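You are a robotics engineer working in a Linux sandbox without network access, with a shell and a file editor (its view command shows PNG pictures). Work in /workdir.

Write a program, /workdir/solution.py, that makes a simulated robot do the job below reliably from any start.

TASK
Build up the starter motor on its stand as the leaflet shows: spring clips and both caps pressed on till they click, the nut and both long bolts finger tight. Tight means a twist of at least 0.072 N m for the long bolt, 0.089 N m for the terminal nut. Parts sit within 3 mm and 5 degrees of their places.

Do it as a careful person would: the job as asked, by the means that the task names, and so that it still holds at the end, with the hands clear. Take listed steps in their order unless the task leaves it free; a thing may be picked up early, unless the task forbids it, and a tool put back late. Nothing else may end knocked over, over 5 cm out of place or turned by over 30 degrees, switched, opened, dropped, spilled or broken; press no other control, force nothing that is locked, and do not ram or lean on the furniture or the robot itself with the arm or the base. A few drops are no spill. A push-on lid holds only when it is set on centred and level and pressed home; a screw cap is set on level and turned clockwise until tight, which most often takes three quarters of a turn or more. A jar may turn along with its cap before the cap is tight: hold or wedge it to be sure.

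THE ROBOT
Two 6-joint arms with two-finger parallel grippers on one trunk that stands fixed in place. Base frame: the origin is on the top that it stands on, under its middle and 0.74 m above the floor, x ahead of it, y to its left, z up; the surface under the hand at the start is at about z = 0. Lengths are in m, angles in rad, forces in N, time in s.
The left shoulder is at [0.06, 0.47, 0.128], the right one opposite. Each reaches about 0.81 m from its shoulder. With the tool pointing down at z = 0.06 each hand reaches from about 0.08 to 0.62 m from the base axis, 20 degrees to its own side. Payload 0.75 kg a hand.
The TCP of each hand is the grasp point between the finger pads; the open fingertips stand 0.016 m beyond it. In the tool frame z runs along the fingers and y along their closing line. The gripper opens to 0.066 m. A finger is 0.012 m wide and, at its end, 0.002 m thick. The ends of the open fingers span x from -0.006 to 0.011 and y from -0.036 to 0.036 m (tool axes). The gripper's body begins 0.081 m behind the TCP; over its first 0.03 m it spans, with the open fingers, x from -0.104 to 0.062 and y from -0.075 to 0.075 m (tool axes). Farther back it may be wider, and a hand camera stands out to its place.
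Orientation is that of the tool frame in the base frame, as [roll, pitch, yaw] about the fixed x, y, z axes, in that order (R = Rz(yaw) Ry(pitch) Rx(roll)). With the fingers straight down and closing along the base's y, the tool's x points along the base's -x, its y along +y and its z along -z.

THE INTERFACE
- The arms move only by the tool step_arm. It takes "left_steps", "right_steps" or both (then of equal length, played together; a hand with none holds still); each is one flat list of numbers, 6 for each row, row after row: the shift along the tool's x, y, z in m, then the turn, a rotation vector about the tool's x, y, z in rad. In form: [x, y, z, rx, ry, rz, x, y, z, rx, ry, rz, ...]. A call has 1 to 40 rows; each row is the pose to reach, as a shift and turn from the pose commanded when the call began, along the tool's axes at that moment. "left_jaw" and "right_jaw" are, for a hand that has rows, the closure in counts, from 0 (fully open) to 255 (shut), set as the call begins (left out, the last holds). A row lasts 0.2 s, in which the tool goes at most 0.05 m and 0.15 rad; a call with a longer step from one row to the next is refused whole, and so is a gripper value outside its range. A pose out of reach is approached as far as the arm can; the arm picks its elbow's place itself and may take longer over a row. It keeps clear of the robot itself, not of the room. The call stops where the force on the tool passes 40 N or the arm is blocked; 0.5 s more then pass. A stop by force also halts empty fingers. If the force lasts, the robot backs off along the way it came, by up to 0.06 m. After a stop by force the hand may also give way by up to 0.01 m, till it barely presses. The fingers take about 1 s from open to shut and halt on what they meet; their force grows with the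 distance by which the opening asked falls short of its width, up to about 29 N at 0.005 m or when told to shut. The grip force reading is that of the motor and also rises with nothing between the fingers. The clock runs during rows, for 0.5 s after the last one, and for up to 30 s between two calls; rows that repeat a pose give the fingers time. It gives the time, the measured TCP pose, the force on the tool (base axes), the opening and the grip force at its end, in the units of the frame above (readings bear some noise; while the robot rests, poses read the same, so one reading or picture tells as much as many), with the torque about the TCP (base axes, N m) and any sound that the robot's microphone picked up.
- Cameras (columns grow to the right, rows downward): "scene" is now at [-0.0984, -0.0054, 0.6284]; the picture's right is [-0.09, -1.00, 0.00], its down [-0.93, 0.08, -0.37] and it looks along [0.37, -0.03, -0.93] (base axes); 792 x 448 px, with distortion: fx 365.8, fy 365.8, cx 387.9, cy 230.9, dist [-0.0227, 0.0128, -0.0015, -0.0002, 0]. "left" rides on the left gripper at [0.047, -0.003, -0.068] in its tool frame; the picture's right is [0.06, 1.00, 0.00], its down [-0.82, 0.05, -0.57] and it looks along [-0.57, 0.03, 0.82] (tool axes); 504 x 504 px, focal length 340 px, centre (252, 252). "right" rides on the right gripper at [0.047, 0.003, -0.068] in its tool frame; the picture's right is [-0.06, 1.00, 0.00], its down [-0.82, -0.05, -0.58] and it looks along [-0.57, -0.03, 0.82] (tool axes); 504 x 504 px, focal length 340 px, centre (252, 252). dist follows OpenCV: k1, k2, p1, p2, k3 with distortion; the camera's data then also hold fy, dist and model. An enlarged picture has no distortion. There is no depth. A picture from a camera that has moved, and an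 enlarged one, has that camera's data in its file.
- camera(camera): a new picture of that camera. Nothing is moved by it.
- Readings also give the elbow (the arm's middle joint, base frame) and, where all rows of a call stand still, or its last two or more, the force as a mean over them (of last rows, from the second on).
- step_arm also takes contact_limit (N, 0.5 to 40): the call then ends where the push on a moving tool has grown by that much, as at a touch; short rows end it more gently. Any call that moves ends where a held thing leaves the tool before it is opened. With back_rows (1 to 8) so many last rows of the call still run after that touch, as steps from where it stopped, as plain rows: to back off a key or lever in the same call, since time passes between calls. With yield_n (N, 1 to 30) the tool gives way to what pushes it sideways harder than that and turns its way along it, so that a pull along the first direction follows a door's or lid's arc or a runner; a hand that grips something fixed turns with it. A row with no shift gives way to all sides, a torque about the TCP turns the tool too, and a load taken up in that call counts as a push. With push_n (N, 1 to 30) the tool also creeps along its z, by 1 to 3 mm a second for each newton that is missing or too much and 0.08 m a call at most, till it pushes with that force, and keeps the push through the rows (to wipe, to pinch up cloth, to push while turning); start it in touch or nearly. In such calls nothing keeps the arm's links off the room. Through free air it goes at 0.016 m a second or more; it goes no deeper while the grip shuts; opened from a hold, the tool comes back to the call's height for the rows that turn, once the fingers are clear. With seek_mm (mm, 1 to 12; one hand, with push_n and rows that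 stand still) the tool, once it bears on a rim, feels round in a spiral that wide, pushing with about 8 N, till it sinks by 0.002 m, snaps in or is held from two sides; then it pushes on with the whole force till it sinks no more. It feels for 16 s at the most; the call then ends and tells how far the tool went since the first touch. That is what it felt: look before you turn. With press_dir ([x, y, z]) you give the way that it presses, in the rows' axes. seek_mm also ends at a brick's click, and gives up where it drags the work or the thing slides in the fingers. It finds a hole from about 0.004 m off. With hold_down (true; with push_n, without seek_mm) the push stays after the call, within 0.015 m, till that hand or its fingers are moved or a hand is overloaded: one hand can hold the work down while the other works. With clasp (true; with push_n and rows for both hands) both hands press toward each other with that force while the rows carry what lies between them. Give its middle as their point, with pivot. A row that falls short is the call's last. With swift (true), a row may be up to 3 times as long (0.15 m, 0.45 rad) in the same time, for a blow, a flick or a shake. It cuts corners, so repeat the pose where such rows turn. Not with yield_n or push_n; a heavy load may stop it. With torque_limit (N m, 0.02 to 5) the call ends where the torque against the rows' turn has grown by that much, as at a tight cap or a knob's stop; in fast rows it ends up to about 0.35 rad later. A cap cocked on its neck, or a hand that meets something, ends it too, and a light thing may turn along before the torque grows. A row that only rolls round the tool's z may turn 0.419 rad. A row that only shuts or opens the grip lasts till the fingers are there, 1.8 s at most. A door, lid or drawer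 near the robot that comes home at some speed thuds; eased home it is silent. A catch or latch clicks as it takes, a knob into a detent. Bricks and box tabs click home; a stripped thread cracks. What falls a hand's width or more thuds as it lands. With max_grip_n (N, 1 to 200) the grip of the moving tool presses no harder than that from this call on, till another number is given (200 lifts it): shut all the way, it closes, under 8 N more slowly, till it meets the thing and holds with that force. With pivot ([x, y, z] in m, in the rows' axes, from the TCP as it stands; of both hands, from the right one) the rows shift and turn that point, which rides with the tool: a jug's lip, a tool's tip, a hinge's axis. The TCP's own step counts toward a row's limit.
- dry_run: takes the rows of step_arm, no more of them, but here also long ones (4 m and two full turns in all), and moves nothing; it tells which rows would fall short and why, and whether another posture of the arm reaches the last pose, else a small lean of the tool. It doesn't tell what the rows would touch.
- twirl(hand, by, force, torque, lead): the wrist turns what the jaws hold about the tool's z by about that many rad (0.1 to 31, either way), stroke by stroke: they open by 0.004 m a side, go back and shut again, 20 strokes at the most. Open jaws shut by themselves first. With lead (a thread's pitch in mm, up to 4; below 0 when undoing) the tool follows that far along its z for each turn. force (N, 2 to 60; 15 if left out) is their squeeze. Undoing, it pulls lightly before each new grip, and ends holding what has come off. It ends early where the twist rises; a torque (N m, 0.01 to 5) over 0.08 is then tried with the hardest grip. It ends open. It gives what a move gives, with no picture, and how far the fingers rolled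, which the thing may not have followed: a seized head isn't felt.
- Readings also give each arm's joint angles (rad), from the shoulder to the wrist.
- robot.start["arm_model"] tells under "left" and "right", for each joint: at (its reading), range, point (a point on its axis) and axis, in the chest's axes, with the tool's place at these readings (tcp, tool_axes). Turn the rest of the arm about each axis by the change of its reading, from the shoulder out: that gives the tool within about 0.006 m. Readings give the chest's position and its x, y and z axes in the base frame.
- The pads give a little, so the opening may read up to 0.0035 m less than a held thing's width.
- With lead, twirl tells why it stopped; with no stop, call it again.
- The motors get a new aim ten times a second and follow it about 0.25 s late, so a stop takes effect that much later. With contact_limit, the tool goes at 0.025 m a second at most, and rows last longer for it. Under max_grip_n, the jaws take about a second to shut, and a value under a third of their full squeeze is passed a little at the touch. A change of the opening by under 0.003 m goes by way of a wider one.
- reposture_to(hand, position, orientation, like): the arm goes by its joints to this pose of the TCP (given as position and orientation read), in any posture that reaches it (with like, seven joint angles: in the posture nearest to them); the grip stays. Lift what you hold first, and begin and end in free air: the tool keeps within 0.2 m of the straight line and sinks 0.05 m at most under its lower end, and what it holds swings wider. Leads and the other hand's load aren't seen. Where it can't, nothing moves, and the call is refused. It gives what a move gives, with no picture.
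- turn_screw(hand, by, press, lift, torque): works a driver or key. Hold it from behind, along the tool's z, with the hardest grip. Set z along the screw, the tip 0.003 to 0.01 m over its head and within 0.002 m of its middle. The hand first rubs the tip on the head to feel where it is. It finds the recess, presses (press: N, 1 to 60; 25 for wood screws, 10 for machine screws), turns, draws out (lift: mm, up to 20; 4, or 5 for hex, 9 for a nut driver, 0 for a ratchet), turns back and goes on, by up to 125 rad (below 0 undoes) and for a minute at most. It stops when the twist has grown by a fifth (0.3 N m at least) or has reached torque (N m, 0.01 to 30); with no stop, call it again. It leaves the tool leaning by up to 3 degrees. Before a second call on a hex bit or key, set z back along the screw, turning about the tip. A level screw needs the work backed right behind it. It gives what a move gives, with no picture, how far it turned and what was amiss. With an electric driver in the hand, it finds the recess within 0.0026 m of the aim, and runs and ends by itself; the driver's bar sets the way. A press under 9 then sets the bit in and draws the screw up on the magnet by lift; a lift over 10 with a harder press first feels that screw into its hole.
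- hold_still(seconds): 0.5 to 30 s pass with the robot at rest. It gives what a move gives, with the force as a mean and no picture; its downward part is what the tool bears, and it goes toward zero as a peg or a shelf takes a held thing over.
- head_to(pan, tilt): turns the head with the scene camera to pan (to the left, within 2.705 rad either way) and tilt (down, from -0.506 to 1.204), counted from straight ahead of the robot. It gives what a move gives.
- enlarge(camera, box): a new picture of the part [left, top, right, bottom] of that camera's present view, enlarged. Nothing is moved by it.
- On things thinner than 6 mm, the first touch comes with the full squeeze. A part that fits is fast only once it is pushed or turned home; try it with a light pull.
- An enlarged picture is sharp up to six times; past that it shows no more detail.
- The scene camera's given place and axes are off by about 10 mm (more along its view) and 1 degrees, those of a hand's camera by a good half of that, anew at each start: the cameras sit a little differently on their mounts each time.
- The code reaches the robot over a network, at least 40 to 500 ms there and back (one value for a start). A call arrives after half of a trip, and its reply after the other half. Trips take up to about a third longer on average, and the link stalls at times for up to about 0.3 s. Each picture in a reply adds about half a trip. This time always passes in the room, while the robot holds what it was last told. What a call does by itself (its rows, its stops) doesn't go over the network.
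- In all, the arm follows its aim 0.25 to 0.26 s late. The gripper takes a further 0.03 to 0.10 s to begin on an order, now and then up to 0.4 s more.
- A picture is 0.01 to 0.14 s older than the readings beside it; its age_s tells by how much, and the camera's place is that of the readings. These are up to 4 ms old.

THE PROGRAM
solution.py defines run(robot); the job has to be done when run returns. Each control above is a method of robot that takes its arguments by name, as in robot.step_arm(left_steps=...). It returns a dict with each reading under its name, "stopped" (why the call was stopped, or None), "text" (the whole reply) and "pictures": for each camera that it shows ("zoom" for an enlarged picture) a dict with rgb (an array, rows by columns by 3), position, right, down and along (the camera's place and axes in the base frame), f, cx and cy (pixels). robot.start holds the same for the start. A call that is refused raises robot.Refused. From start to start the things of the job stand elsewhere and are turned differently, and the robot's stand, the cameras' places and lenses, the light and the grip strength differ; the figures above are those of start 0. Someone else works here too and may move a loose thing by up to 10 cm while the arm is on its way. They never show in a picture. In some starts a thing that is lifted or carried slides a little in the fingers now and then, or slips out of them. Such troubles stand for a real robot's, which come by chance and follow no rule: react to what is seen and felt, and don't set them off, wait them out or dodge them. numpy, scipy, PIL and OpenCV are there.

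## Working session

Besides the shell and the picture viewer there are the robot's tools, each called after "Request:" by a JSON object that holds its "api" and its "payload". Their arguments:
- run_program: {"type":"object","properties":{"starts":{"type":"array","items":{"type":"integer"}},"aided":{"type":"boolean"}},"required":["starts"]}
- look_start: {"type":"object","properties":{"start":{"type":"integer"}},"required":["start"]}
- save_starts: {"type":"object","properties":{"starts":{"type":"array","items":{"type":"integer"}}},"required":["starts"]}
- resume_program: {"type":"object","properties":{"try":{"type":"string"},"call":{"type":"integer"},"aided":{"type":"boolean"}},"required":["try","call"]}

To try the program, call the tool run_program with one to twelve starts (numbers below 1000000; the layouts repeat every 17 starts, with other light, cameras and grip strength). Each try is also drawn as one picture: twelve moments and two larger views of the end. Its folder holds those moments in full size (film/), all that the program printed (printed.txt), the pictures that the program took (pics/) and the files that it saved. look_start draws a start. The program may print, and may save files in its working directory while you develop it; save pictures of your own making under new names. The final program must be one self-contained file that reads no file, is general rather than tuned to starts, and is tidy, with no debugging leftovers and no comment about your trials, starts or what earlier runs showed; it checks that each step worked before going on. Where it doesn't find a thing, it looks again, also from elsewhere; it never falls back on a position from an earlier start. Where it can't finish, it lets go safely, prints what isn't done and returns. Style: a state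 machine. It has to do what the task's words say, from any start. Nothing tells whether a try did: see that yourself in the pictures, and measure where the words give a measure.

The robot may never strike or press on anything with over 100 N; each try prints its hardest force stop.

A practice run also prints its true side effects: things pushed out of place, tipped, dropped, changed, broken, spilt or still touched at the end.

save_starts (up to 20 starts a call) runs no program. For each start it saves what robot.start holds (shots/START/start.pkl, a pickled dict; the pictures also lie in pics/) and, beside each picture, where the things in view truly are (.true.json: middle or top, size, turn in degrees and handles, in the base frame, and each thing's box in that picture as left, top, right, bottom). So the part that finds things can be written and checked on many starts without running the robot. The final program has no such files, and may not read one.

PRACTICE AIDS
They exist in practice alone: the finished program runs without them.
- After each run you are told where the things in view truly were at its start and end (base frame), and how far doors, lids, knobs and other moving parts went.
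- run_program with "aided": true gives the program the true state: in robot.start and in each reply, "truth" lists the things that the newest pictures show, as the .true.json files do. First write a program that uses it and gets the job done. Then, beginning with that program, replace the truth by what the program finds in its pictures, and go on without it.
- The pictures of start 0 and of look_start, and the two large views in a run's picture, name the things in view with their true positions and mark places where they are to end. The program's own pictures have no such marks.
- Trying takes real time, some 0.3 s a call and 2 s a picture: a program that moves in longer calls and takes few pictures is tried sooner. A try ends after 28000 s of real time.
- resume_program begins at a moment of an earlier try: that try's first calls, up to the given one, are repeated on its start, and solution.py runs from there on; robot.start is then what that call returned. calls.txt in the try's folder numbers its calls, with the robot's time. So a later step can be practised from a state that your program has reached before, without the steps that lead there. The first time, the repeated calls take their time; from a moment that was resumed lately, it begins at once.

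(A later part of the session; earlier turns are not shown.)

Request:
{"api": "run_program", "payload": {"starts": [67,70,71,73,75,77,78,79]}}

```text
start 67: the program ran to its end; ended at 1363 s after 847 calls; force stops 1, the hardest at 40 N; side effects: none; picture: runs/030_start67/film.png
truly, at the start (base frame, m): drive pinion middle [0.306, 0.091, 0.022], turned -109.0 degrees; round centre plate middle [0.3, 0.305, 0.01], turned -95.0 degrees; field housing middle [0.135, 0.164, 0.032], turned -104.0 degrees; small armature middle [0.26, -0.253, 0.093], turned -90.0 degrees; strapped brush holder middle [0.165, 0.302, 0.008], turned -90.0 degrees; thrust collar middle [0.033, 0.105, 0.004], turned -77.0 degrees; eared end cover middle [0.045, 0.311, 0.023], turned -111.0 degrees; copper brush middle [0.155, -0.135, 0.008], turned -93.0 degrees; copper brush middle [0.136, -0.179, 0.008], turned -124.0 degrees; copper brush middle [0.201, -0.314, 0.008], turned -61.0 degrees; copper brush middle [0.039, -0.289, 0.008], turned -102.0 degrees; spring clip middle [0.017, -0.126, 0.012], turned -101.0 degrees; spring clip middle [0.004, -0.2, 0.012], turned -67.0 degrees; spring clip middle [0.206, -0.159, 0.012], turned -125.0 degrees; spring clip middle [0.128, -0.367, 0.012], turned -98.0 degrees; long bolt middle [0.26, -0.31, 0.063], turned -90.0 degrees
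truly, at the end (base frame, m): field housing middle [0.185, 0.006, 0.114], turned -101.0 degrees; small armature middle [0.185, 0.006, 0.101], turned -69.0 degrees; strapped brush holder middle [0.185, -0.012, 0.149], turned -90.0 degrees; thrust collar middle [0.186, 0.006, 0.173], turned 157.0 degrees; eared end cover middle [0.185, 0.006, 0.172], turned 89.0 degrees; copper brush middle [0.199, -0.008, 0.157], turned -45.0 degrees; copper brush middle [0.199, 0.021, 0.157], turned -136.0 degrees; copper brush middle [0.171, -0.007, 0.157], turned -135.0 degrees; copper brush middle [0.171, 0.02, 0.157], turned 134.0 degrees; spring clip middle [0.17, 0.021, 0.161], turned -45.0 degrees; spring clip middle [0.17, -0.009, 0.161], turned -135.0 degrees; spring clip middle [0.201, 0.021, 0.161], turned 45.0 degrees; spring clip middle [0.201, -0.009, 0.161], turned -45.0 degrees; long bolt middle [0.26, -0.31, 0.063], turned -90.0 degrees; long bolt middle [0.228, 0.005, 0.133], turned -7.0 degrees; terminal nut middle [0.185, -0.057, 0.155], turned 170.0 degrees
Trouble: the right arm stopped short: stopped in row 4 (right hand): the force on the tool passed its limit at 40 N (the readings are from after the stop); the commanded pose is now the measured one.
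Trouble: the fingers missed the long bolt.
Trouble: the fingers missed the long bolt.
Trouble: the fingers missed the long bolt.
Trouble: the right arm stopped short: stopped in row 1 (right hand): the held thing left the tool; the commanded pose is now the measured one.
Trouble: the fingers missed the long bolt.
Trouble: the fingers missed the long bolt.
Trouble: the fingers missed the long bolt.
Trouble: the fingers missed the long bolt.
Trouble: the fingers missed the long bolt.
Trouble: the fingers missed the long bolt.
Trouble: the fingers missed the long bolt.
Trouble: the fingers missed the long bolt.
Trouble: the fingers missed the long bolt.
Not done: long bolt, long bolt, red cap, grey cap

start 70: the program ran to its end; ended at 602 s after 267 calls; force stops 0; side effects: none; picture: runs/030_start70/film.png
truly, at the start (base frame, m): drive pinion middle [0.287, 0.109, 0.022], turned -53.0 degrees; round centre plate middle [0.154, 0.176, 0.01], turned -66.0 degrees; field housing middle [0.057, 0.093, 0.032], turned -89.0 degrees; small armature middle [0.26, -0.253, 0.093], turned -90.0 degrees; strapped brush holder middle [0.166, 0.315, 0.008], turned -91.0 degrees; thrust collar middle [0.021, 0.176, 0.004], turned -123.0 degrees; eared end cover middle [0.033, 0.252, 0.023], turned -94.0 degrees; copper brush middle [0.133, -0.158, 0.008], turned -118.0 degrees; copper brush middle [0.027, -0.112, 0.008], turned -101.0 degrees; copper brush middle [0.055, -0.233, 0.008], turned -118.0 degrees; copper brush middle [0.193, -0.251, 0.008], turned -64.0 degrees; spring clip middle [0.2, -0.157, 0.012], turned -104.0 degrees; spring clip middle [0.107, -0.199, 0.012], turned -80.0 degrees; spring clip middle [0.145, -0.276, 0.012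], turned -85.0 degrees; spring clip middle [0.013, -0.21, 0.012], turned -127.0 degrees; long bolt middle [0.26, -0.31, 0.063], turned -90.0 degrees
truly, at the end (base frame, m): round centre plate middle [0.185, 0.005, 0.088], turned -90.0 degrees; field housing middle [0.057, 0.093, 0.032], turned -89.0 degrees; small armature middle [0.26, -0.253, 0.093], turned -90.0 degrees; strapped brush holder middle [0.166, 0.315, 0.008], turned -91.0 degrees; thrust collar middle [0.021, 0.176, 0.004], turned -123.0 degrees; eared end cover middle [0.033, 0.252, 0.023], turned -94.0 degrees; copper brush middle [0.133, -0.158, 0.008], turned -118.0 degrees; copper brush middle [0.027, -0.112, 0.008], turned -101.0 degrees; copper brush middle [0.055, -0.233, 0.008], turned -118.0 degrees; copper brush middle [0.193, -0.251, 0.008], turned -64.0 degrees; spring clip middle [0.2, -0.157, 0.012], turned -104.0 degrees; spring clip middle [0.107, -0.199, 0.012], turned -80.0 degrees; spring clip middle [0.145, -0.276, 0.012], turned -85.0 degrees; spring clip middle [0.013, -0.21, 0.012], turned -127.0 degrees; long bolt middle [0.26, -0.31, 0.063], turned -90.0 degrees; long bolt middle [0.26, -0.35, 0.063], turned -90.0 degrees
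Trouble: the field housing is not where it was.
Trouble: the field housing is not where it was.
Trouble: the field housing is not where it was.
Trouble: the field housing is not where it was.
Trouble: the field housing is not where it was.
Trouble: the field housing is not where it was.
Trouble: the field housing is not where it was.
Trouble: the field housing is not where it was.
Trouble: the field housing is not where it was.
Trouble: the field housing is not where it was.
Trouble: the field housing is not where it was.
Trouble: the field housing is not where it was.
Trouble: the field housing is not where it was.
Not done: field housing, armature, brush holder, terminal nut, brush, brush, brush, brush, spring clip, spring clip, spring clip, spring clip, thrust collar, end cover, long bolt, long bolt, red cap, grey cap

start 71: the program ran to its end; ended at 1722 s after 860 calls; force stops 0; side effects: none; picture: runs/030_start71/film.png
truly, at the start (base frame, m): drive pinion middle [0.262, 0.168, 0.022], turned -78.0 degrees; round centre plate middle [0.381, 0.244, 0.01], turned -119.0 degrees; field housing middle [0.178, 0.181, 0.032], turned -89.0 degrees; small armature middle [0.26, -0.253, 0.093], turned -90.0 degrees; strapped brush holder middle [0.168, 0.289, 0.008], turned -85.0 degrees; thrust collar middle [0.002, 0.153, 0.004], turned -69.0 degrees; eared end cover middle [0.04, 0.292, 0.023], turned -97.0 degrees; copper brush middle [0.044, -0.144, 0.008], turned -68.0 degrees; copper brush middle [0.171, -0.214, 0.008], turned -83.0 degrees; copper brush middle [0.177, -0.265, 0.008], turned -102.0 degrees; copper brush middle [0.136, -0.292, 0.008], turned -95.0 degrees; spring clip middle [0.13, -0.22, 0.012], turned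 -76.0 degrees; spring clip middle [0.106, -0.178, 0.012], turned -102.0 degrees; spring clip middle [0.074, -0.302, 0.012], turned -59.0 degrees; spring clip middle [0.186, -0.363, 0.012], turned -74.0 degrees; long bolt middle [0.26, -0.31, 0.063], turned -90.0 degrees
truly, at the end (base frame, m): drive pinion middle [0.185, 0.005, 0.056], turned -137.0 degrees; round centre plate middle [0.185, 0.006, 0.088], turned -170.0 degrees; field housing middle [0.185, 0.006, 0.114], turned -96.0 degrees; small armature middle [0.185, 0.006, 0.101], turned -59.0 degrees; strapped brush holder middle [0.185, -0.012, 0.149], turned -90.0 degrees; thrust collar middle [0.185, 0.006, 0.173], turned -40.0 degrees; eared end cover middle [0.185, 0.006, 0.172], turned -90.0 degrees; copper brush middle [0.17, -0.008, 0.157], turned 45.0 degrees; copper brush middle [0.199, -0.009, 0.157], turned -45.0 degrees; copper brush middle [0.17, 0.02, 0.157], turned 135.0 degrees; copper brush middle [0.199, 0.02, 0.157], turned 45.0 degrees; spring clip middle [0.2, -0.009, 0.161], turned -45.0 degrees; spring clip middle [0.169, -0.009, 0.161], turned -136.0 degrees; spring clip middle [0.2, 0.021, 0.161], turned 45.0 degrees; spring clip middle [0.169, 0.021, 0.161], turned 135.0 degrees; long bolt middle [0.26, -0.31, 0.063], turned -90.0 degrees
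Trouble: the centre plate is not where it was.
Trouble: the fingers missed the long bolt.
Trouble: the fingers missed the long bolt.
Trouble: the fingers missed the long bolt.
Trouble: the fingers missed the long bolt.
Trouble: the fingers missed the long bolt.
Trouble: the fingers missed the long bolt.
Trouble: the fingers missed the long bolt.
Trouble: the fingers missed the long bolt.
Trouble: the fingers missed the long bolt.
Trouble: the fingers missed the long bolt.
Trouble: the right arm stopped short: stopped in row 1 (right hand): the held thing left the tool; the commanded pose is now the measured one.
Trouble: the fingers missed the long bolt.
Trouble: the fingers missed the long bolt.
Not done: long bolt, long bolt, red cap, grey cap

start 73: the program ran to its end; ended at 19 s after 10 calls; force stops 0; side effects: none; picture: runs/030_start73/film.png
truly, at the start (base frame, m): drive pinion middle [0.357, 0.16, 0.022], turned -87.0 degrees; round centre plate middle [0.276, 0.193, 0.01], turned -112.0 degrees; field housing middle [0.184, 0.152, 0.032], turned -90.0 degrees; small armature middle [0.26, -0.253, 0.093], turned -90.0 degrees; strapped brush holder middle [0.162, 0.297, 0.008], turned -85.0 degrees; thrust collar middle [0.089, 0.211, 0.004], turned -78.0 degrees; eared end cover middle [0.046, 0.302, 0.023], turned -89.0 degrees; copper brush middle [0.248, -0.175, 0.008], turned -61.0 degrees; copper brush middle [0.033, -0.135, 0.008], turned -65.0 degrees; copper brush middle [0.193, -0.2, 0.008], turned -73.0 degrees; copper brush middle [0.197, -0.252, 0.008], turned -64.0 degrees; spring clip middle [-0.014, -0.116, 0.012], turned -53.0 degrees; spring clip middle [0.021, -0.191, 0.012], turned -88.0 degrees;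 spring clip middle [0.165, -0.249, 0.012], turned -79.0 degrees; spring clip middle [0.067, -0.321, 0.012], turned -104.0 degrees; long bolt middle [0.26, -0.31, 0.063], turned -90.0 degrees
truly, at the end (base frame, m): drive pinion middle [0.357, 0.16, 0.022], turned -87.0 degrees; round centre plate middle [0.276, 0.193, 0.01], turned -112.0 degrees; field housing middle [0.184, 0.152, 0.032], turned -90.0 degrees; small armature middle [0.26, -0.253, 0.093], turned -90.0 degrees; strapped brush holder middle [0.162, 0.297, 0.008], turned -85.0 degrees; thrust collar middle [0.089, 0.211, 0.004], turned -78.0 degrees; eared end cover middle [0.046, 0.302, 0.023], turned -89.0 degrees; copper brush middle [0.248, -0.175, 0.008], turned -61.0 degrees; copper brush middle [0.033, -0.135, 0.008], turned -65.0 degrees; copper brush middle [0.193, -0.2, 0.008], turned -73.0 degrees; copper brush middle [0.197, -0.252, 0.008], turned -64.0 degrees; spring clip middle [-0.014, -0.116, 0.012], turned -53.0 degrees; spring clip middle [0.021, -0.191, 0.012], turned -88.0 degrees; spring clip middle [0.165, -0.249, 0.012], turned -79.0 degrees; spring clip middle [0.067, -0.321, 0.012], turned -104.0 degrees; long bolt middle [0.26, -0.31, 0.063], turned -90.0 degrees
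art.T[1, 3] > 0 else "right"])
    ~~~~~~~~^^^^^^^^^^^^^^^^^^^^^^^^^^^^^^^^^^^^^^^^^^^^^^^^^^^^^^^^^^
  File "solution.py", line 1704, in use
    hand.calibrate()
    ~~~~~~~~~~~~~~^^
  File "solution.py", line 1539, in calibrate
    view = self.picture()
  File "solution.py", line 1016, in picture
    self._note(view.T @ inv(self.lens))
    ~~~~~~~~~~^^^^^^^^^^^^^^^^^^^^^^^^^
  File "solution.py", line 990, in _note
    keep[self.PLAY] = np.exp(-np.abs(q - self.q).max() / 0.3)
                                     ~~^~~~~~~~
TypeError: unsupported operand type(s) for -: 'NoneType' and 'float'

start 75: the program ran to its end; ended at 1446 s after 871 calls; force stops 0; side effects: none; picture: runs/030_start75/film.png
truly, at the start (base frame, m): drive pinion middle [0.307, 0.183, 0.022], turned -77.0 degrees; round centre plate middle [0.277, 0.301, 0.01], turned -87.0 degrees; field housing middle [0.174, 0.167, 0.032], turned -60.0 degrees; small armature middle [0.26, -0.253, 0.093], turned -90.0 degrees; strapped brush holder middle [0.161, 0.297, 0.008], turned -85.0 degrees; thrust collar middle [0.098, 0.127, 0.004], turned -79.0 degrees; eared end cover middle [0.043, 0.307, 0.023], turned -114.0 degrees; copper brush middle [0.054, -0.148, 0.008], turned -76.0 degrees; copper brush middle [0.255, -0.189, 0.008], turned -71.0 degrees; copper brush middle [0.057, -0.182, 0.008], turned -93.0 degrees; copper brush middle [0.194, -0.271, 0.008], turned -113.0 degrees; spring clip middle [0.048, -0.082, 0.012], turned -85.0 degrees; spring clip middle [0.177, -0.179, 0.012], turned -91.0 degrees; spring clip middle [0.079, -0.297, 0.012], turned -97.0 degrees; spring clip middle [0.201, -0.403, 0.012], turned -65.0 degrees; long bolt middle [0.26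, -0.31, 0.063], turned -90.0 degrees
truly, at the end (base frame, m): drive pinion middle [0.186, 0.005, 0.056], turned -98.0 degrees; round centre plate middle [0.186, 0.005, 0.088], turned -110.0 degrees; field housing middle [0.186, 0.005, 0.114], turned -70.0 degrees; small armature middle [0.185, 0.005, 0.101], turned -89.0 degrees; strapped brush holder middle [0.185, -0.013, 0.149], turned -90.0 degrees; thrust collar middle [0.185, 0.005, 0.173], turned -22.0 degrees; eared end cover middle [0.185, 0.006, 0.172], turned 103.0 degrees; copper brush middle [0.171, -0.008, 0.157], turned -136.0 degrees; copper brush middle [0.172, 0.02, 0.157], turned -46.0 degrees; copper brush middle [0.2, -0.009, 0.157], turned -45.0 degrees; copper brush middle [0.2, 0.019, 0.157], turned 44.0 degrees; spring clip middle [0.17, -0.009, 0.161], turned -136.0 degrees; spring clip middle [0.201, 0.021, 0.161], turned -135.0 degrees; spring clip middle [0.17, 0.021, 0.161], turned 135.0 degrees; spring clip middle [0.201, -0.01, 0.161], turned -45.0 degrees; long bolt middle [0.26, -0.31, 0.063], turned -90.0 degrees
Trouble: the centre plate is not where it was.
Trouble: the fingers missed the long bolt.
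Trouble: the fingers missed the long bolt.
Trouble: the fingers missed the long bolt.
Trouble: the fingers missed the long bolt.
Trouble: the fingers missed the long bolt.
Trouble: the right arm stopped short: stopped in row 1 (right hand): the held thing left the tool; the commanded pose is now the measured one.
Trouble: the fingers missed the long bolt.
Trouble: the fingers missed the long bolt.
Trouble: the fingers missed the long bolt.
Trouble: the fingers missed the long bolt.
Trouble: the fingers missed the long bolt.
Trouble: the fingers missed the long bolt.
Trouble: the fingers missed the long bolt.
Not done: long bolt, long bolt, red cap, grey cap

start 77: the program ran to its end; ended at 1228 s after 684 calls; force stops 0; side effects: none; picture: runs/030_start77/film.png
truly, at the start (base frame, m): drive pinion middle [0.278, 0.13, 0.022], turned -76.0 degrees; round centre plate middle [0.266, 0.281, 0.01], turned -86.0 degrees; field housing middle [0.196, 0.159, 0.032], turned -100.0 degrees; small armature middle [0.26, -0.253, 0.093], turned -90.0 degrees; strapped brush holder middle [0.161, 0.297, 0.008], turned -85.0 degrees; thrust collar middle [0.054, 0.16, 0.004], turned -87.0 degrees; eared end cover middle [0.048, 0.248, 0.023], turned -102.0 degrees; copper brush middle [0.143, -0.207, 0.008], turned -136.0 degrees; copper brush middle [0.185, -0.187, 0.008], turned -94.0 degrees; copper brush middle [0.204, -0.158, 0.008], turned -51.0 degrees; copper brush middle [0.164, -0.274, 0.008], turned -87.0 degrees; spring clip middle [0.126, -0.147, 0.012], turned -84.0 degrees; spring clip middle [0.033, -0.191, 0.012], turned -85.0 degrees; spring clip middle [0.095, -0.276, 0.012], turned -87.0 degrees; spring clip middle [0.188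, -0.326, 0.012], turned -70.0 degrees; long bolt middle [0.26, -0.31, 0.063], turned -90.0 degrees
truly, at the end (base frame, m): drive pinion middle [0.185, 0.005, 0.056], turned -113.0 degrees; round centre plate middle [0.184, 0.005, 0.088], turned -142.0 degrees; field housing middle [0.184, 0.005, 0.114], turned -103.0 degrees; small armature middle [0.184, 0.004, 0.101], turned -59.0 degrees; strapped brush holder middle [0.184, -0.013, 0.149], turned -90.0 degrees; thrust collar middle [0.184, 0.004, 0.173], turned -90.0 degrees; eared end cover middle [0.185, 0.005, 0.172], turned -90.0 degrees; copper brush middle [0.197, 0.019, 0.157], turned 45.0 degrees; copper brush middle [0.198, -0.01, 0.157], turned 135.0 degrees; copper brush middle [0.17, -0.01, 0.157], turned 45.0 degrees; copper brush middle [0.17, 0.018, 0.157], turned -45.0 degrees; spring clip middle [0.169, -0.011, 0.161], turned -135.0 degrees; spring clip middle [0.199, 0.02, 0.161], turned 45.0 degrees; spring clip middle [0.199, -0.01, 0.161], turned -45.0 degrees; spring clip middle [0.168, 0.02, 0.161], turned 135.0 degrees; long bolt middle [0.228, 0.005, 0.132], turned -122.0 degrees
The motor is built up.

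start 78: the program ran to its end; ended at 1561 s after 817 calls; force stops 0; side effects: none; picture: runs/030_start78/film.png
truly, at the start (base frame, m): drive pinion middle [0.294, 0.094, 0.022], turned -58.0 degrees; round centre plate middle [0.352, 0.244, 0.01], turned -93.0 degrees; field housing middle [0.177, 0.161, 0.032], turned -86.0 degrees; small armature middle [0.26, -0.253, 0.093], turned -90.0 degrees; strapped brush holder middle [0.169, 0.312, 0.008], turned -90.0 degrees; thrust collar middle [0.079, 0.055, 0.004], turned -122.0 degrees; eared end cover middle [0.047, 0.247, 0.023], turned -101.0 degrees; copper brush middle [0.273, -0.144, 0.008], turned -103.0 degrees; copper brush middle [0.186, -0.279, 0.008], turned -99.0 degrees; copper brush middle [0.207, -0.2, 0.008], turned -68.0 degrees; copper brush middle [0.192, -0.352, 0.008], turned -42.0 degrees; spring clip middle [0.068, -0.204, 0.012], turned -57.0 degrees; spring clip middle [0.074, -0.139, 0.012], turned -73.0 degrees; spring clip middle [0.127, -0.236, 0.012], turned -92.0 degrees; spring clip middle [0.131, -0.28, 0.012], turned -90.0 degrees; long bolt middle [0.26, -0.31, 0.063], turned -90.0 degrees
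truly, at the end (base frame, m): drive pinion middle [0.185, 0.005, 0.056], turned -59.0 degrees; round centre plate middle [0.185, 0.005, 0.088], turned -127.0 degrees; field housing middle [0.185, 0.005, 0.114], turned -93.0 degrees; small armature middle [0.185, 0.005, 0.101], turned -84.0 degrees; strapped brush holder middle [0.185, -0.013, 0.149], turned -90.0 degrees; thrust collar middle [0.185, 0.004, 0.173], turned -10.0 degrees; eared end cover middle [0.185, 0.005, 0.172], turned -90.0 degrees; copper brush middle [0.171, 0.02, 0.157], turned 135.0 degrees; copper brush middle [0.199, 0.02, 0.157], turned 45.0 degrees; copper brush middle [0.199, -0.009, 0.157], turned 135.0 degrees; copper brush middle [0.172, -0.009, 0.157], turned 45.0 degrees; spring clip middle [0.201, 0.021, 0.161], turned 44.0 degrees; spring clip middle [0.17, 0.021, 0.161], turned -46.0 degrees; spring clip middle [0.17, -0.01, 0.161], turned -136.0 degrees; spring clip middle [0.201, -0.01, 0.161], turned -45.0 degrees; long bolt middle [0.228, 0.005, 0.132], turned -117.0 degrees
Trouble: the fingers missed the long bolt.
Trouble: the right arm stopped short: stopped in row 1 (right hand): the held thing left the tool; the commanded pose is now the measured one.
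Trouble: the fingers missed the long bolt.
Trouble: the fingers missed the long bolt.
The motor is built up.

start 79: the program ran to its end; ended at 1481 s after 938 calls; force stops 0; side effects: none; picture: runs/030_start79/film.png
truly, at the start (base frame, m): drive pinion middle [0.278, 0.129, 0.022], turned -102.0 degrees; round centre plate middle [0.276, 0.255, 0.01], turned -82.0 degrees; field housing middle [0.152, 0.149, 0.032], turned -82.0 degrees; small armature middle [0.26, -0.253, 0.093], turned -90.0 degrees; strapped brush holder middle [0.17, 0.329, 0.008], turned -91.0 degrees; thrust collar middle [0.084, 0.217, 0.004], turned -59.0 degrees; eared end cover middle [0.049, 0.297, 0.023], turned -90.0 degrees; copper brush middle [0.171, -0.142, 0.008], turned -109.0 degrees; copper brush middle [0.221, -0.165, 0.008], turned -105.0 degrees; copper brush middle [0.159, -0.197, 0.008], turned -106.0 degrees; copper brush middle [0.174, -0.263, 0.008], turned -101.0 degrees; spring clip middle [0.134, -0.157, 0.012], turned -79.0 degrees; spring clip middle [0.173, -0.298, 0.012], turned -77.0 degrees; spring clip middle [0.195, -0.208, 0.012], turned -133.0 degrees; spring clip middle [0.091, -0.244, 0.012], turned -96.0 degrees; long bolt middle [0.26, -0.31, 0.063], turned -90.0 degrees
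truly, at the end (base frame, m): drive pinion middle [0.185, 0.006, 0.056], turned -129.0 degrees; round centre plate middle [0.185, 0.006, 0.088], turned -135.0 degrees; field housing middle [0.184, 0.006, 0.114], turned -88.0 degrees; small armature middle [0.184, 0.006, 0.101], turned -45.0 degrees; strapped brush holder middle [0.184, -0.012, 0.149], turned -90.0 degrees; thrust collar middle [0.184, 0.006, 0.173], turned -69.0 degrees; eared end cover middle [0.184, 0.006, 0.172], turned -102.0 degrees; copper brush middle [0.169, 0.02, 0.157], turned 135.0 degrees; copper brush middle [0.198, 0.02, 0.157], turned 45.0 degrees; copper brush middle [0.169, -0.008, 0.157], turned -135.0 degrees; copper brush middle [0.198, -0.009, 0.157], turned 135.0 degrees; spring clip middle [0.169, 0.021, 0.161], turned 135.0 degrees; spring clip middle [0.169, -0.01, 0.161], turned -135.0 degrees; spring clip middle [0.199, -0.009, 0.161], turned -45.0 degrees; spring clip middle [0.199, 0.021, 0.161], turned 45.0 degrees; long bolt middle [0.26, -0.31, 0.063], turned -90.0 degrees
Trouble: the long bolt does not go in.
Trouble: the long bolt does not go in.
Trouble: the fingers missed the long bolt.
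Trouble: the fingers missed the long bolt.
Trouble: the fingers missed the long bolt.
Trouble: the fingers missed the long bolt.
Trouble: the fingers missed the long bolt.
Trouble: the fingers missed the long bolt.
Trouble: the fingers missed the long bolt.
Trouble: the right arm stopped short: stopped in row 1 (right hand): the held thing left the tool; the commanded pose is now the measured one.
Trouble: the fingers missed the long bolt.
Trouble: the fingers missed the long bolt.
Trouble: the fingers missed the long bolt.
Not done: long bolt, long bolt, red cap, grey cap
```

```bash
cd /workdir; for s in 71 75; do n=$(grep -n "CHOOSE long bolt" runs/030_start$s/note.txt | head -1 | cut -d: -f1); sed -n "$n,+62p" runs/030_start$s/note.txt | cut -c1-200; echo; done
```

```text
486 [968s] CHOOSE long bolt
487 [973s] EXAMINE 
487 [973s] PLAN 
488   guard every row is in reach
488   grips 13.5 right 16.1 30 True
488 [973s] APPROACH 
490     sight BOLT 0.54 154 [ -0.6  -0.2   0.9   0.1   0.6 -11.6] ± [2.1 0.6 0.9 0.3 1. ]
490   part [-0.3 -0.1  0.5  0.1  0.6  8.4] [  74.8 -355.3    4.3] 62 
490 [976s] GRASP 
493   lowered [ 0.2 -0.2  0.9]
494   grasped 9.1
495 [986s] SIZE_UP 
496     held BOLT 0.72 154 [ 2.8 -1.7 -0.6 -0.6 -0.7  0.1] ± [0.3 0.2 0.5 0.1 0.2]
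496   hold 4.3 [ 2.7 -1.7 -0.5 -0.6 -0.7  0. ]
496 [986s] BRING 
497 [992s] ALIGN 
498     held BOLT 0.68 153 [-0.2  0.2 -0.6  0.1  0.3 -0. ] ± [0.3 0.2 0.5 0.1 0.2]
498   hold 3.6 [-0.1  0.1 -0.2  0.   0.1  0. ]
498     sight motor 0.54 370 [-0.3 -1.1  0.1 -0.1 -0.  -0. ] ± [0.4 0.7 0.5 0.2 0.1]
498     sight COVER 0.54 319 [-0.1 -0.2  0.2  0.1  0.   0. ] ± [0.2 0.4 0.7 0.3 0.3]
498   align [ 3.3 -1.4 -3.3] [ 0.  -0.1 -0.2]
500     held BOLT 0.66 152 [-0.2  0.2 -0.4  0.1  0.2 -0.1] ± [0.3 0.2 0.5 0.1 0.2]
500   hold 2.6 [-0.1  0.1 -0.1  0.   0.1  0. ]
500     sight motor 0.52 380 [ 0.1  0.2  0.2  0.1 -0.   0. ] ± [0.4 0.7 0.5 0.2 0.1]
500     sight COVER 0.53 329 [-0.  -0.   0.1  0.1  0.   0. ] ± [0.2 0.4 0.7 0.3 0.3]
500   align [ 2.4 -1.   0.8] [ 0.1 -0.2 -0.1]
502     held BOLT 0.67 153 [-0.2  0.2 -0.2  0.1  0.2 -0.1] ± [0.3 0.2 0.5 0.1 0.2]
502   hold 2.0 [-0.1  0.1 -0.1  0.   0.1 -0. ]
502     sight motor 0.55 364 [ 0.1  0.1  0.1  0.  -0.  -0. ] ± [0.4 0.7 0.5 0.2 0.1]
502     sight COVER 0.54 319 [-0.1 -0.   0.1  0.1  0.1  0. ] ± [0.2 0.4 0.7 0.3 0.3]
502   align [ 1.2 -1.3 -0.8] [-0.2 -0.1 -0. ]
502 [998s] INSERT 
503   entry [ 0.1 -0.3  0.4]
504   stage 103.5 [ 0.4  0.1 -0.4]
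505   stage 96.5 [0.4 0.3 0.4]
506   stage 89.5 [ 0.3 -0.1  1.1]
507   stage 82.4 [ 0.3 -0.5  0.8]
508   stage 75.4 [ 0.6 -0.1  0.7]
509   stage 68.4 [ 0.4 -0.1  0.3]
510   stage 61.4 [0.3 0.2 1.5]
511   stage 54.4 [0.1 0.4 3.9]
512   stage 47.3 [0.1 0.8 2.5]
513   stage 40.3 [0.1 0.4 0.3]
514   stage 33.3 [-0.1  0.3  1.2]
515   stage 26.3 [-0.2 -0.   1.3]
516   stage 19.2 [-0.3 -0.1  2.4]
517   stage 12.2 [ 0.  -0.1  1.5]
518   stage 5.2 [-1.5  0.6  1.5]
518 [1025s] RELEASE 
521 [1030s] VERIFY 
522     sight motor 0.55 526 [-0.3 -0.9  0.5  0.   0.1  0.1] ± [0.3 0.5 0.2 0.2 0.1]
522     sight BOLT 0.62 125 [ 1.2 -0.1 -4.4  0.3  0.5 -0.1] ± [2.  0.3 0.6 0.2 1. ]
522   verify felt [ 1.5 -0.7  3.5 -0.2 -0.  59.6] seen [ 0.4  0.5  0.9 -0.1  0.8 59.5] 
522 [1030s] TIGHTEN 
523   guard every row is in reach
523   range -2.9 2.9
527   lowered [ 0.4 -0.4  1.3]
528   grasped 9.1
530   rolled 5.8 [-0.6  0.4  1.9] 1.0
533   grasped 9.0
534   rolled 11.1 [-0.7  0.7  0.3] -4.0
538   grasped 9.2
539   rolled 16.3 [-0.7  0.7  1.4] 2.0

544 [897s] CHOOSE long bolt
546 [905s] EXAMINE 
546 [905s] PLAN 
547   guard every row is in reach
547   grips 13.5 right 15.9 30 True
547 [905s] APPROACH 
549     sight BOLT 0.66 150 [-0.2  0.3  0.1  0.2  0.3 11.6] ± [1.8 0.4 0.7 0.2 0.9]
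549   part [-0.3  0.   0.  -0.1  0.3  1.6] [  74.9 -355.7    3.6] 2 
549 [908s] GRASP 
552   lowered [-1.  -1.2  0.3]
553   grasped 8.8
554 [916s] SIZE_UP 
555     held BOLT 0.82 151 [ 1.8  1.9 -0.5  0.3 -0.5 -0.1] ± [0.2 0.3 0.4 0.2 0.1]
555   hold 3.6 [ 1.8  1.9 -0.4  0.3 -0.5 -0.1]
555 [916s] BRING 
556 [921s] ALIGN 
557     held BOLT 0.76 151 [-0.1 -0.  -0.7 -0.2  0.1 -0.2] ± [0.3 0.5 0.4 0.3 0.2]
557   hold 2.2 [ 0.   0.1 -0.2 -0.1  0.  -0.1]
557     sight motor 0.53 305 [-0.6 -0.6  0.2 -0.1  0.  -0. ] ± [0.5 0.8 0.6 0.2 0.1]
557     sight COVER 0.54 270 [-0.1 -0.1  0.1  0.  -0.  -0.3] ± [0.2 0.4 0.8 0.3 0.3]
557   align [ 2.9 -2.  -2.6] [ 0.2  0.  -0.5]
559     held BOLT 0.76 151 [-0.2 -0.3 -0.4 -0.3  0.2 -0.1] ± [0.2 0.3 0.4 0.2 0.1]
559   hold 2.8 [-0.1 -0.1 -0.2 -0.1  0.1 -0. ]
559     sight motor 0.52 324 [ 0.2 -0.   0.3  0.  -0.1 -0.1] ± [0.4 0.9 0.6 0.2 0.1]
559     sight COVER 0.54 290 [-0.  -0.1  0.1  0.  -0.  -0.5] ± [0.2 0.4 0.7 0.3 0.3]
559   align [ 4.4 -1.4  0.3] [-0.  -0.3 -0.7]
561     held BOLT 0.76 151 [-0.1 -0.2 -0.3 -0.2  0.1 -0.1] ± [0.2 0.3 0.4 0.2 0.1]
561   hold 1.3 [-0.  -0.1 -0.1 -0.1  0.  -0. ]
561     sight motor 0.52 332 [ 0.3  0.2  0.2  0.1 -0.1 -0. ] ± [0.4 0.8 0.5 0.2 0.1]
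561     sight COVER 0.53 301 [-0.  -0.   0.1  0.  -0.  -0.4] ± [0.2 0.4 0.7 0.3 0.3]
561   align [ 2.6 -0.5  4.7] [ 0.4 -0.5 -0.4]
562 [928s] INSERT 
563   entry [0.3 0.  0.1]
564   stage 103.5 [-0.7  0.9  0.9]
565   stage 96.5 [-1.9  0.4 -0.7]
566   stage 89.5 [ 0.8  0.2 -0. ]
567   stage 82.4 [-0.8  0.8  0.2]
568   stage 75.4 [ 0.7 -0.4  3.6]
569   stage 68.4 [-0.3  0.4  0.4]
570   stage 61.4 [-0.1  0.5  4.2]
571   stage 54.4 [0.3 1.2 3.4]
572   stage 47.3 [ 0.2  1.2 -0.6]
573   stage 40.3 [-0.   0.7  2.2]
574   stage 33.3 [0.1 0.3 2.8]
575   stage 26.3 [-0.4  0.4 -0.3]
576   stage 19.2 [0.6 0.7 2. ]
577   stage 12.2 [0.8 0.3 2.3]
578   stage 5.2 [ 0.6 -1.   1.3]
578 [949s] RELEASE 
581 [953s] VERIFY 
582     sight motor 0.58 502 [ 0.  -0.5 -0.1 -0.  -0.   0.1] ± [0.3 0.5 0.2 0.1 0.1]
582     sight BOLT 0.57 122 [-0.3  1.3 -2.4 -0.5  0.3  0.8] ± [1.  1.5 0.6 0.7 0.5]
582   verify felt [-0.6  1.   3.9 -0.1  0.1 -0. ] seen [-0.4  0.8  2.9 -0.7  0.3  0.8] 
582 [953s] TIGHTEN 
583   guard every row is in reach
583   range -2.9 2.9
588   lowered [ 0.3 -0.5  3. ]
590   grasped 8.9
592   rolled 5.9 [ 0.2 -0.5 -2.4] 0.0
596   grasped 9.0
597   rolled 11.1 [ 0.1 -0.4 -1.7] -1.0
601   grasped 8.7
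602   rolled 16.3 [ 0.  -0.9  2.9] 1.0
```

```bash
cd /workdir && for s in 71 75 67 78 79; do echo == $s; n=$(grep -n "CHOOSE long bolt" runs/030_start$s/note.txt | head -1 | cut -d: -f1); tail -n +$n runs/030_start$s/note.txt | grep -E "rolled|grasped|lowered|trouble|verify|twisted|inspected|STOPPED" | head -34 | cut -c1-150; done
```

```text
== 71
493   lowered [ 0.2 -0.2  0.9]
494   grasped 9.1
522   verify felt [ 1.5 -0.7  3.5 -0.2 -0.  59.6] seen [ 0.4  0.5  0.9 -0.1  0.8 59.5] 
527   lowered [ 0.4 -0.4  1.3]
528   grasped 9.1
530   rolled 5.8 [-0.6  0.4  1.9] 1.0
533   grasped 9.0
534   rolled 11.1 [-0.7  0.7  0.3] -4.0
538   grasped 9.2
539   rolled 16.3 [-0.7  0.7  1.4] 2.0
543   grasped 9.1
544   rolled 21.5 [-0.5  0.9  4.1] 4.0
547   grasped 9.2
548   rolled 26.7 [-0.5  1.3  3.4] -4.0
552   grasped 9.0
553 STOPPED step_arm stopped in row 20 (right hand): the held thing left the tool; the commanded pose is now the measured one
555   twisted 0.0 0.0
556   twisted -1.0 0.0
557   twisted 2.0 0.0
558   twisted 4.0 0.0
559   twisted 0.0 0.0
560   twisted -2.0 0.0
561   twisted -4.0 0.0
562   twisted 1.0 0.0
563   twisted 0.0 0.0
564   twisted -1.0 0.0
564   rolled 32.1 [-4.3  1.1 -1.3] -1.0
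568   grasped 0.1
568   trouble the fingers missed the long bolt
576   inspected 0.5 258 [-0.5 -0.2  0.2  0.3  0.3 29.6]
576   inspected 0.3 292 [ 0.4 -6.2  7.5 -0.1  0.6 50. ]
581   lowered [-3.5  2.6  2.6]
583   grasped 9.3
585   rolled 5.6 [-1.3  1.2  3.1] 5.0
== 75
552   lowered [-1.  -1.2  0.3]
553   grasped 8.8
582   verify felt [-0.6  1.   3.9 -0.1  0.1 -0. ] seen [-0.4  0.8  2.9 -0.7  0.3  0.8] 
588   lowered [ 0.3 -0.5  3. ]
590   grasped 8.9
592   rolled 5.9 [ 0.2 -0.5 -2.4] 0.0
596   grasped 9.0
597   rolled 11.1 [ 0.1 -0.4 -1.7] -1.0
601   grasped 8.7
602   rolled 16.3 [ 0.  -0.9  2.9] 1.0
606   grasped 9.0
607   rolled 21.6 [ 0.3 -0.9  3.2] -5.0
610   grasped 9.0
611   rolled 26.8 [ 0.3 -0.7  3. ] 0.0
614   grasped 8.9
615   rolled 32.0 [ 0.  -0.5  4.1] 0.0
618   grasped 9.1
619   rolled 37.3 [ 0.3 -0.1  4.7] -3.0
623   grasped 8.8
624 STOPPED step_arm stopped in row 16 (right hand): the held thing left the tool; the commanded pose is now the measured one
626   twisted -2.0 0.2
627   twisted -1.0 0.2
628   twisted -4.0 0.2
629   twisted -3.0 0.2
630   twisted -5.0 0.2
631   twisted -1.0 0.2
632   twisted 3.0 0.2
633   twisted 0.0 0.2
634   twisted -3.0 0.2
635   twisted 0.0 0.2
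635   rolled 41.4 [ 7.8 -3.3  3.1] 0.0
639   grasped 0.0
639   trouble the fingers missed the long bolt
647   inspected 0.5 258 [-0.4  0.8  0.2 -0.2 -0.1 27. ]
== 67
555   lowered [ 0.3  1.2 -0.4]
556   grasped 8.9
585   verify felt [-1.2 -1.3  5.3 -0.2  0.3 -0.2] seen [ 0.3  0.3  2.2 -0.1  0.1  0.1] 
590   lowered [ 0.4  0.5 -1.1]
591   grasped 9.1
593   rolled 4.8 [ 0.6  0.8 -0.5] -2.0
597   grasped 9.1
598 STOPPED step_arm stopped in row 16 (right hand): the held thing left the tool; the commanded pose is now the measured one
600   twisted -3.0 0.0
601   twisted 2.0 0.0
602   twisted 0.0 0.0
603   twisted -4.0 0.0
604   twisted 0.0 0.0
605   twisted 0.0 0.0
606   twisted -1.0 0.0
607   twisted -1.0 0.0
608   twisted 0.0 0.0
609   twisted -4.0 0.0
609   rolled 8.7 [ 0.3 -0.  -3.4] -4.0
613   grasped 0.0
613   trouble the fingers missed the long bolt
621   inspected 0.6 258 [-0.2 -0.6  3.5  0.1 -0.1 13. ]
621   inspected 0.1 288 [-0.5 -3.3  6.3 18.2 12.1 -8.5]
626   lowered [-0.1  0.5  1.4]
627   grasped 8.9
629   rolled 5.1 [0.6 0.  1.9] -1.0
633   grasped 9.1
634   rolled 10.3 [0.5 0.1 1.7] 4.0
638   grasped 8.8
639   rolled 15.5 [ 0.4  0.4 -0.7] 3.0
643   grasped 8.9
644   rolled 20.7 [ 0.3 -0.7  3.2] 2.0
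648   grasped 9.1
649 STOPPED step_arm stopped in row 13 (right hand): the held thing left the tool; the commanded pose is now the measured one
== 78
524   lowered [ 1.6 -1.3  0.5]
525   grasped 8.8
551   verify felt [ -0.5   0.1   4.5  -0.    0.2 -89.9] seen [  0.3   0.1   2.3  -0.7  -0.5 -90.6] 
556   lowered [-0.1  0.5  0.4]
557   grasped 9.0
559   rolled 5.2 [0.4 0.2 0.9] 0.0
562   grasped 8.7
563   rolled 10.4 [ 0.1  0.3 -0. ] -3.0
567   grasped 9.3
568   rolled 15.7 [ 0.2  0.  -0.1] 1.0
572   grasped 8.8
573   rolled 20.9 [0.1 0.2 3.2] -3.0
576   grasped 9.0
577   rolled 26.1 [-0.1  0.   3.9] 1.0
581   grasped 8.8
582   rolled 31.4 [0.2 0.2 4.3] -3.0
585   grasped 8.8
586   rolled 36.6 [ 0.4 -0.1  4.3] -7.0
589   grasped 9.0
590 STOPPED step_arm stopped in row 10 (right hand): the torque grew by the amount asked; the commanded pose is now the measured one
592   twisted 9.0 9.0
593   twisted 7.0 9.0
594   twisted 10.0 9.0
595   twisted 16.0 9.0
595   rolled 39.1 [0.6 1.4 4.2] 16.0
598   verify felt [  0.3   0.1   0.   -0.   -0.  -90.6] seen [  0.6   0.1  -1.1  -0.    0.1 -51.9] 
604   lowered [ 0.6 -0.   0.9]
605   grasped 9.0
631   verify felt [ -0.8   0.2   4.1   0.2   0.  179.9] seen [  -0.3    0.7    3.1   -0.9   -0.7 -178.7] 
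636   lowered [ 0.5  1.  -1.1]
637   grasped 8.9
639   rolled 4.9 [ 0.1  1.2 -0.6] 0.0
643   grasped 8.9
644   rolled 10.1 [-0.2 -0.1  2.2] 1.0
== 79
531   lowered [-0.5 -0.6 -1.2]
532   grasped 9.0
588   trouble the long bolt does not go in
645   trouble the long bolt does not go in
671   verify felt [  1.4  -0.5   3.9  -0.1  -0.4 -89.8] seen [  0.4   0.2   2.5  -0.8  -0.4 -92.2] 
676   lowered [ 0.5  0.  -0.2]
677   grasped 8.9
679   rolled 5.2 [-0.3  0.3  0.4] -3.0
682   grasped 9.1
683   rolled 10.5 [-0.5  0.4  1.6] -6.0
686   grasped 9.2
687   rolled 15.7 [-0.4  0.4  2. ] 3.0
690   grasped 8.9
691   rolled 20.9 [-0.3  0.4  2.1] -3.0
694   grasped 8.9
695   rolled 26.1 [-0.5  0.8  3.8] -4.0
699   grasped 8.8
700   rolled 31.3 [-0.4  0.1  3.4] 0.0
703   grasped 9.1
704   rolled 36.6 [-0.5 -0.   3.9] -4.0
707   grasped 9.0
708   rolled 41.8 [-0.2 -0.6  4.7] 2.0
711   grasped 10.1
712 STOPPED step_arm stopped in row 11 (right hand): the held thing left the tool; the commanded pose is now the measured one
714   twisted 1.0 0.1
715   twisted 0.0 0.1
716   twisted -3.0 0.1
717   twisted -4.0 0.1
718   twisted -3.0 0.1
719   twisted 0.0 0.1
720   twisted 0.0 0.1
721   twisted -3.0 0.1
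722   twisted 3.0 0.1
723   twisted -5.0 0.1
```

```bash
cd /workdir && for s in 029_start52 029_start63 029_start64 028_start46 030_start77; do echo == $s; n=$(grep -n "CHOOSE long bolt" runs/$s/note.txt | head -1 | cut -d: -f1); tail -n +$n runs/$s/note.txt | grep -E "rolled|lowered|trouble|verify|range|inspected|STOPPED" | head -26 | cut -c1-110 | awk '{$1="";printf "%s;",$0} END{print ""}'; done; diff <(cat runs/029_start52/solution.py) runs/030_start71/solution.py
```

```text
== 029_start52
 lowered [0.1 0.4 0.3]; verify felt [ 1.1 0.3 4.3 0. -0.1 60.1] seen [ 0.5 0.3 2.3 -0.1 0.3 59.3]; range -2.9 2.9; lowered [-0.4 -0.4 1.2]; rolled 4.9 [0.1 0.6 1.6] -4.0; rolled 10.1 [0. 0.4 1.6] -5.0; rolled 15.3 [0.1 0.6 1.7] -2.0; rolled 20.6 [-0. 0.2 2.1] 4.0; rolled 25.8 [-0.1 -0. 1.8] 2.0; rolled 31.0 [0. 0.7 4.8] -2.0; rolled 36.2 [0.2 1. 4.4] -2.0; STOPPED step_arm stopped in row 12 (right hand): the torque grew by the amount asked; the commanded pose i; rolled 39.3 [0.5 1.2 3.3] 20.0; verify felt [ 0.5 0.3 0. 0. 0. 59.3] seen [ 0.5 0.2 -2.1 0.1 -0.3 87.9]; lowered [ 0.4 0.3 -0.2]; verify felt [ 1.1 0.5 4.2 -0.2 0. 90.2] seen [ 0.3 0.2 2. -0.6 0.6 89.5]; range -2.9 2.9; lowered [ 0.7 -0.2 2. ]; rolled 5.2 [-0.2 0.4 0.5] -2.0; rolled 10.5 [-0.1 0.2 0.6] -6.0; rolled 15.7 [-0.2 0.3 0.4] -1.0; rolled 20.9 [-0.3 0.2 1.8] -3.0; rolled 26.2 [-0.2 0.4 2.8] 0.0; rolled 31.4 [-0.3 0.2 2.8] -4.0; rolled 36.6 [-0. 0.2 3.9] 0.0; STOPPED step_arm stopped in row 7 (right hand): the torque grew by the amount asked; the commanded pose is;
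== 029_start63
 lowered [-0.2 -0.6 0.2]; verify felt [ 0.1 0.6 3.4 0.1 0.2 -0.1] seen [ 0.1 0.3 1.7 -0.6 0.6 0.6]; range -2.9 2.9; lowered [-0.2 -1. 0.7]; rolled 5.9 [-0. -0.8 1.1] 0.0; rolled 11.1 [0.1 0.2 0. ] 0.0; rolled 16.3 [0. 0.2 1.4] -5.0; rolled 21.6 [0.2 0.8 1.5] 0.0; rolled 26.8 [-0.1 1. 3. ] -4.0; rolled 32.0 [-0.1 0.5 1.8] 1.0; rolled 37.2 [-0.1 -0.1 4.6] 1.0; STOPPED step_arm stopped in row 8 (right hand): the torque grew by the amount asked; the commanded pose is; rolled 39.2 [0.1 0.4 5.1] 15.0; verify felt [0.1 0.3 0. 0. 0. 0.6] seen [ 0. -0.1 -0.6 0.3 -0. 36.7]; lowered [ 0.1 -0.3 0.7]; verify felt [ 0.5 0.6 5. -0.1 0.2 29.7] seen [-0.1 0.3 1.2 -1.2 0.7 29.3]; range -2.9 2.9; lowered [-0.9 0.6 0.7]; rolled 5.2 [-0.7 0.4 1.2] 2.0; rolled 10.4 [-1. 0.3 0.9] -2.0; rolled 15.6 [-0.9 1.5 -0.3] -1.0; rolled 20.8 [-0.8 -0.4 1.7] 3.0; rolled 26.1 [-0.7 0.7 4.5] -3.0; rolled 31.3 [-0.7 0.7 3.9] 0.0; rolled 36.5 [-0.9 0.8 3.9] 8.0; STOPPED step_arm stopped in row 7 (right hand): the torque grew by the amount asked; the commanded pose is;
== 029_start64
 lowered [-0.4 -0.1 1. ]; verify felt [ -0.9 -1.2 3.6 -0.1 -0.1 -149.7] seen [ 0.4 0.2 0.8 0.3 -0.2 -149.5]; range -2.9 2.9; lowered [-1. -0.4 -2.9]; rolled 5.2 [ 0.3 -0.6 -0.2] -6.0; rolled 10.4 [ 0.2 -0.1 0.9] -4.0; rolled 15.7 [0.4 0.2 2.5] 1.0; rolled 20.9 [0.2 0.3 2.5] -1.0; rolled 26.1 [0.3 0.2 1.5] -4.0; rolled 31.4 [ 0.2 -0.8 5.3] -6.0; rolled 36.6 [ 0.2 -0.7 5.1] -3.0; STOPPED step_arm stopped in row 11 (right hand): the torque grew by the amount asked; the commanded pose i; rolled 39.3 [ 0. -1.7 4.4] 15.0; verify felt [ 0.4 0.2 0. -0. -0. -149.5] seen [ 0.2 0.2 0.1 -0.2 -0.3 -122.7]; lowered [0.4 0.3 0.8]; verify felt [ 0.3 0.8 4.6 -0.1 0.2 180. ] seen [ 0.1 0.4 1.9 0.6 0.9 177.8]; range -2.9 2.9; lowered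 [-0.1 -0.9 0.2]; rolled 5.9 [ 0. -0.6 0.8] 2.0; rolled 11.1 [ 0.1 -0.1 1.1] 3.0; rolled 16.3 [ 0.1 -0.5 1.2] 1.0; rolled 21.5 [0.2 0.1 5.6] 1.0; rolled 26.8 [0.2 0.6 3.8] -1.0; rolled 32.0 [0.2 0.8 3. ] -3.0; rolled 37.2 [ 0. -0.7 5.9] 4.0; STOPPED step_arm stopped in row 14 (right hand): the torque grew by the amount asked; the commanded pose i;
== 028_start46
 lowered [ 0.2 -0.8 -0.3]; verify felt [ 1.2 -0.2 4.9 -0.3 -0.3 -90.2] seen [ 0.2 0.4 2. -1. -0.6 -91.6] TRUE ong bo; range -2.9 2.9; lowered [0.5 0.3 1.5]; rolled 5.1 [-0.7 0.4 -0.6] 0.0; rolled 10.4 [-0.8 -0.2 2.4] 1.0; rolled 15.6 [-0.5 0.3 3.6] 3.0; rolled 20.8 [-0.8 0.8 3.6] -3.0; rolled 26.1 [-0.6 0.3 2.7] -2.0; rolled 31.3 [-0.6 -0.7 4.8] -1.0; rolled 36.5 [-0.6 0. 5.8] -5.0; STOPPED step_arm stopped in row 10 (right hand): the torque grew by the amount asked; the commanded pose; rolled 39.0 [-0.6 -0.1 5.6] 16.0; verify felt [ 0.2 0.4 0. -0. -0. -91.6] seen [ 0.8 0.6 -2.4 -0.4 0.3 -47.1] TRUE ong b; lowered [-0.6 -0.9 -0.2]; verify felt [ 1. 0.2 4.7 0.2 -0.7 -180. ] seen [ 0.8 0.4 1. 0.7 1.1 179.3] TRUE; range -2.9 2.9; lowered [-0.2 -0.4 -2.2]; rolled 5.8 [ 0.1 -0.8 3.7] -7.0; rolled 11.1 [ 0.2 -1.1 1.6] -3.0; rolled 16.3 [-0. -0.5 2.8] -4.0; rolled 21.6 [ 0.1 -0.6 1.5] 1.0; rolled 26.8 [-0. -0.8 1.9] 0.0; rolled 32.0 [-0.1 -1. 2. ] -6.0; rolled 37.2 [0.2 0. 3.4] 13.0; STOPPED step_arm stopped in row 4 (right hand): the torque grew by the amount asked; the commanded pose i;
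== 030_start77
 lowered [-0.1 0.3 -0.5]; verify felt [ 1.2 0.6 4.5 -0.1 -0.3 -90.2] seen [ 0.7 0.2 1.7 -1.2 -0.8 -91.5]; range -2.9 2.9; lowered [-0.8 -0.7 -0.2]; rolled 5.1 [-0.5 -1.2 0.5] -3.0; rolled 10.3 [-0.5 -0.9 0.4] -2.0; rolled 15.6 [-0.7 0.7 2.8] -2.0; rolled 20.8 [-0.4 0.6 3. ] -1.0; rolled 26.0 [-0.4 0.4 2.9] -2.0; rolled 31.2 [-0.5 0.7 2.4] -1.0; rolled 36.5 [-0.6 0.3 4.2] -4.0; STOPPED step_arm stopped in row 10 (right hand): the torque grew by the amount asked; the commanded pose i; rolled 39.0 [-0.6 -1.9 7.5] 19.0; verify felt [ 0.7 0.2 0. -0. -0. -91.5] seen [ 0.8 0.4 -2. -0.5 0.3 -51.2]; lowered [ 0.3 -0.1 0.2]; verify felt [ 1. 1.7 4. 0.4 0. -120. ] seen [ -0.2 0.9 2.8 -1.1 -0.1 -119.6]; range -2.9 2.9; lowered [0.4 0.5 2.2]; rolled 5.8 [-0.9 -0.9 -2.6] 1.0; rolled 11.0 [-0.8 0.1 2.8] -4.0; rolled 16.3 [-0.7 -0.2 2.4] 1.0; rolled 21.5 [-0.9 -0.2 1.3] -2.0; rolled 26.7 [-0.8 0.6 2.6] 0.0; rolled 32.0 [-0.6 -0.1 4.6] -4.0; rolled 37.2 [-0.6 -0.1 3.1] 7.0; STOPPED step_arm stopped in row 5 (right hand): the torque grew by the amount asked; the commanded pose is;
873,875c873
<         self.x = np.zeros(25)
<         self.P = np.diag(np.r_[2.5, 2.5, 1.5, 0.005, [0.02] * 3, [0.04] * 3, [0.004] * 3,
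<                                [5.0] * 3, [0.009] * 3, [self.PLAY_SIZE] * 6] ** 2)
---
>         self.unlearn()
879a878,883
>     def unlearn(self):
>         """Takes the readings as they come again, with all their doubt."""
>         self.x, self.calibrated = np.zeros(25), False
>         self.P = np.diag(np.r_[2.5, 2.5, 1.5, 0.005, [0.02] * 3, [0.04] * 3, [0.004] * 3,
>                                5, 5, 12, [0.009] * 3, [self.PLAY_SIZE] * 6] ** 2)
> 
1298c1302
<             for guess in (flat(at[0] + 10, at[1] + 20, z) for z in (-15, 15)):
---
>             for guess in (flat(at[0] + 10, at[1] + 20, z) for z in (-39, -13, 13, 39)):
1307c1311
<         feet = locate(views[1:], FEET, np.eye(4), spread(12, 12, 1, 0.2, 0.2, 1.2), ways=turns(range(-3, 4)), tries=5)
---
>         feet = locate(views[1:], FEET, np.eye(4), spread(18, 18, 1, 0.2, 0.2, 1.2), ways=turns(range(-4, 5)), tries=8)
1416d1419
<         self.calibrated = False
1492,1493c1495,1496
<         fit = locate([view], fingers(self.width), np.eye(4), carried(spread(5.5, 5.5, 5.5, 0.6, 0.6, 0.6), view.T),
<                      ways=[pose(view.T[:3, 2] * depth) for depth in range(-15, 16, 3)], tries=10)
---
>         fit = locate([view], fingers(self.width), np.eye(4), carried(spread(8, 8, 6, 0.6, 0.6, 0.6), view.T),
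>                      ways=[pose(view.T[:3, 2] * depth) for depth in range(-39, 40, 3)], tries=10)
1495c1498
<         if fit.score > 0.72:
---
>         if fit.score > 0.79:
1497c1500
<         return fit.score > 0.72
---
>         return fit.score > 0.79
1673a1677,1678
>         if self.failures > 5 and self.part:
>             self.hand.unlearn()
```

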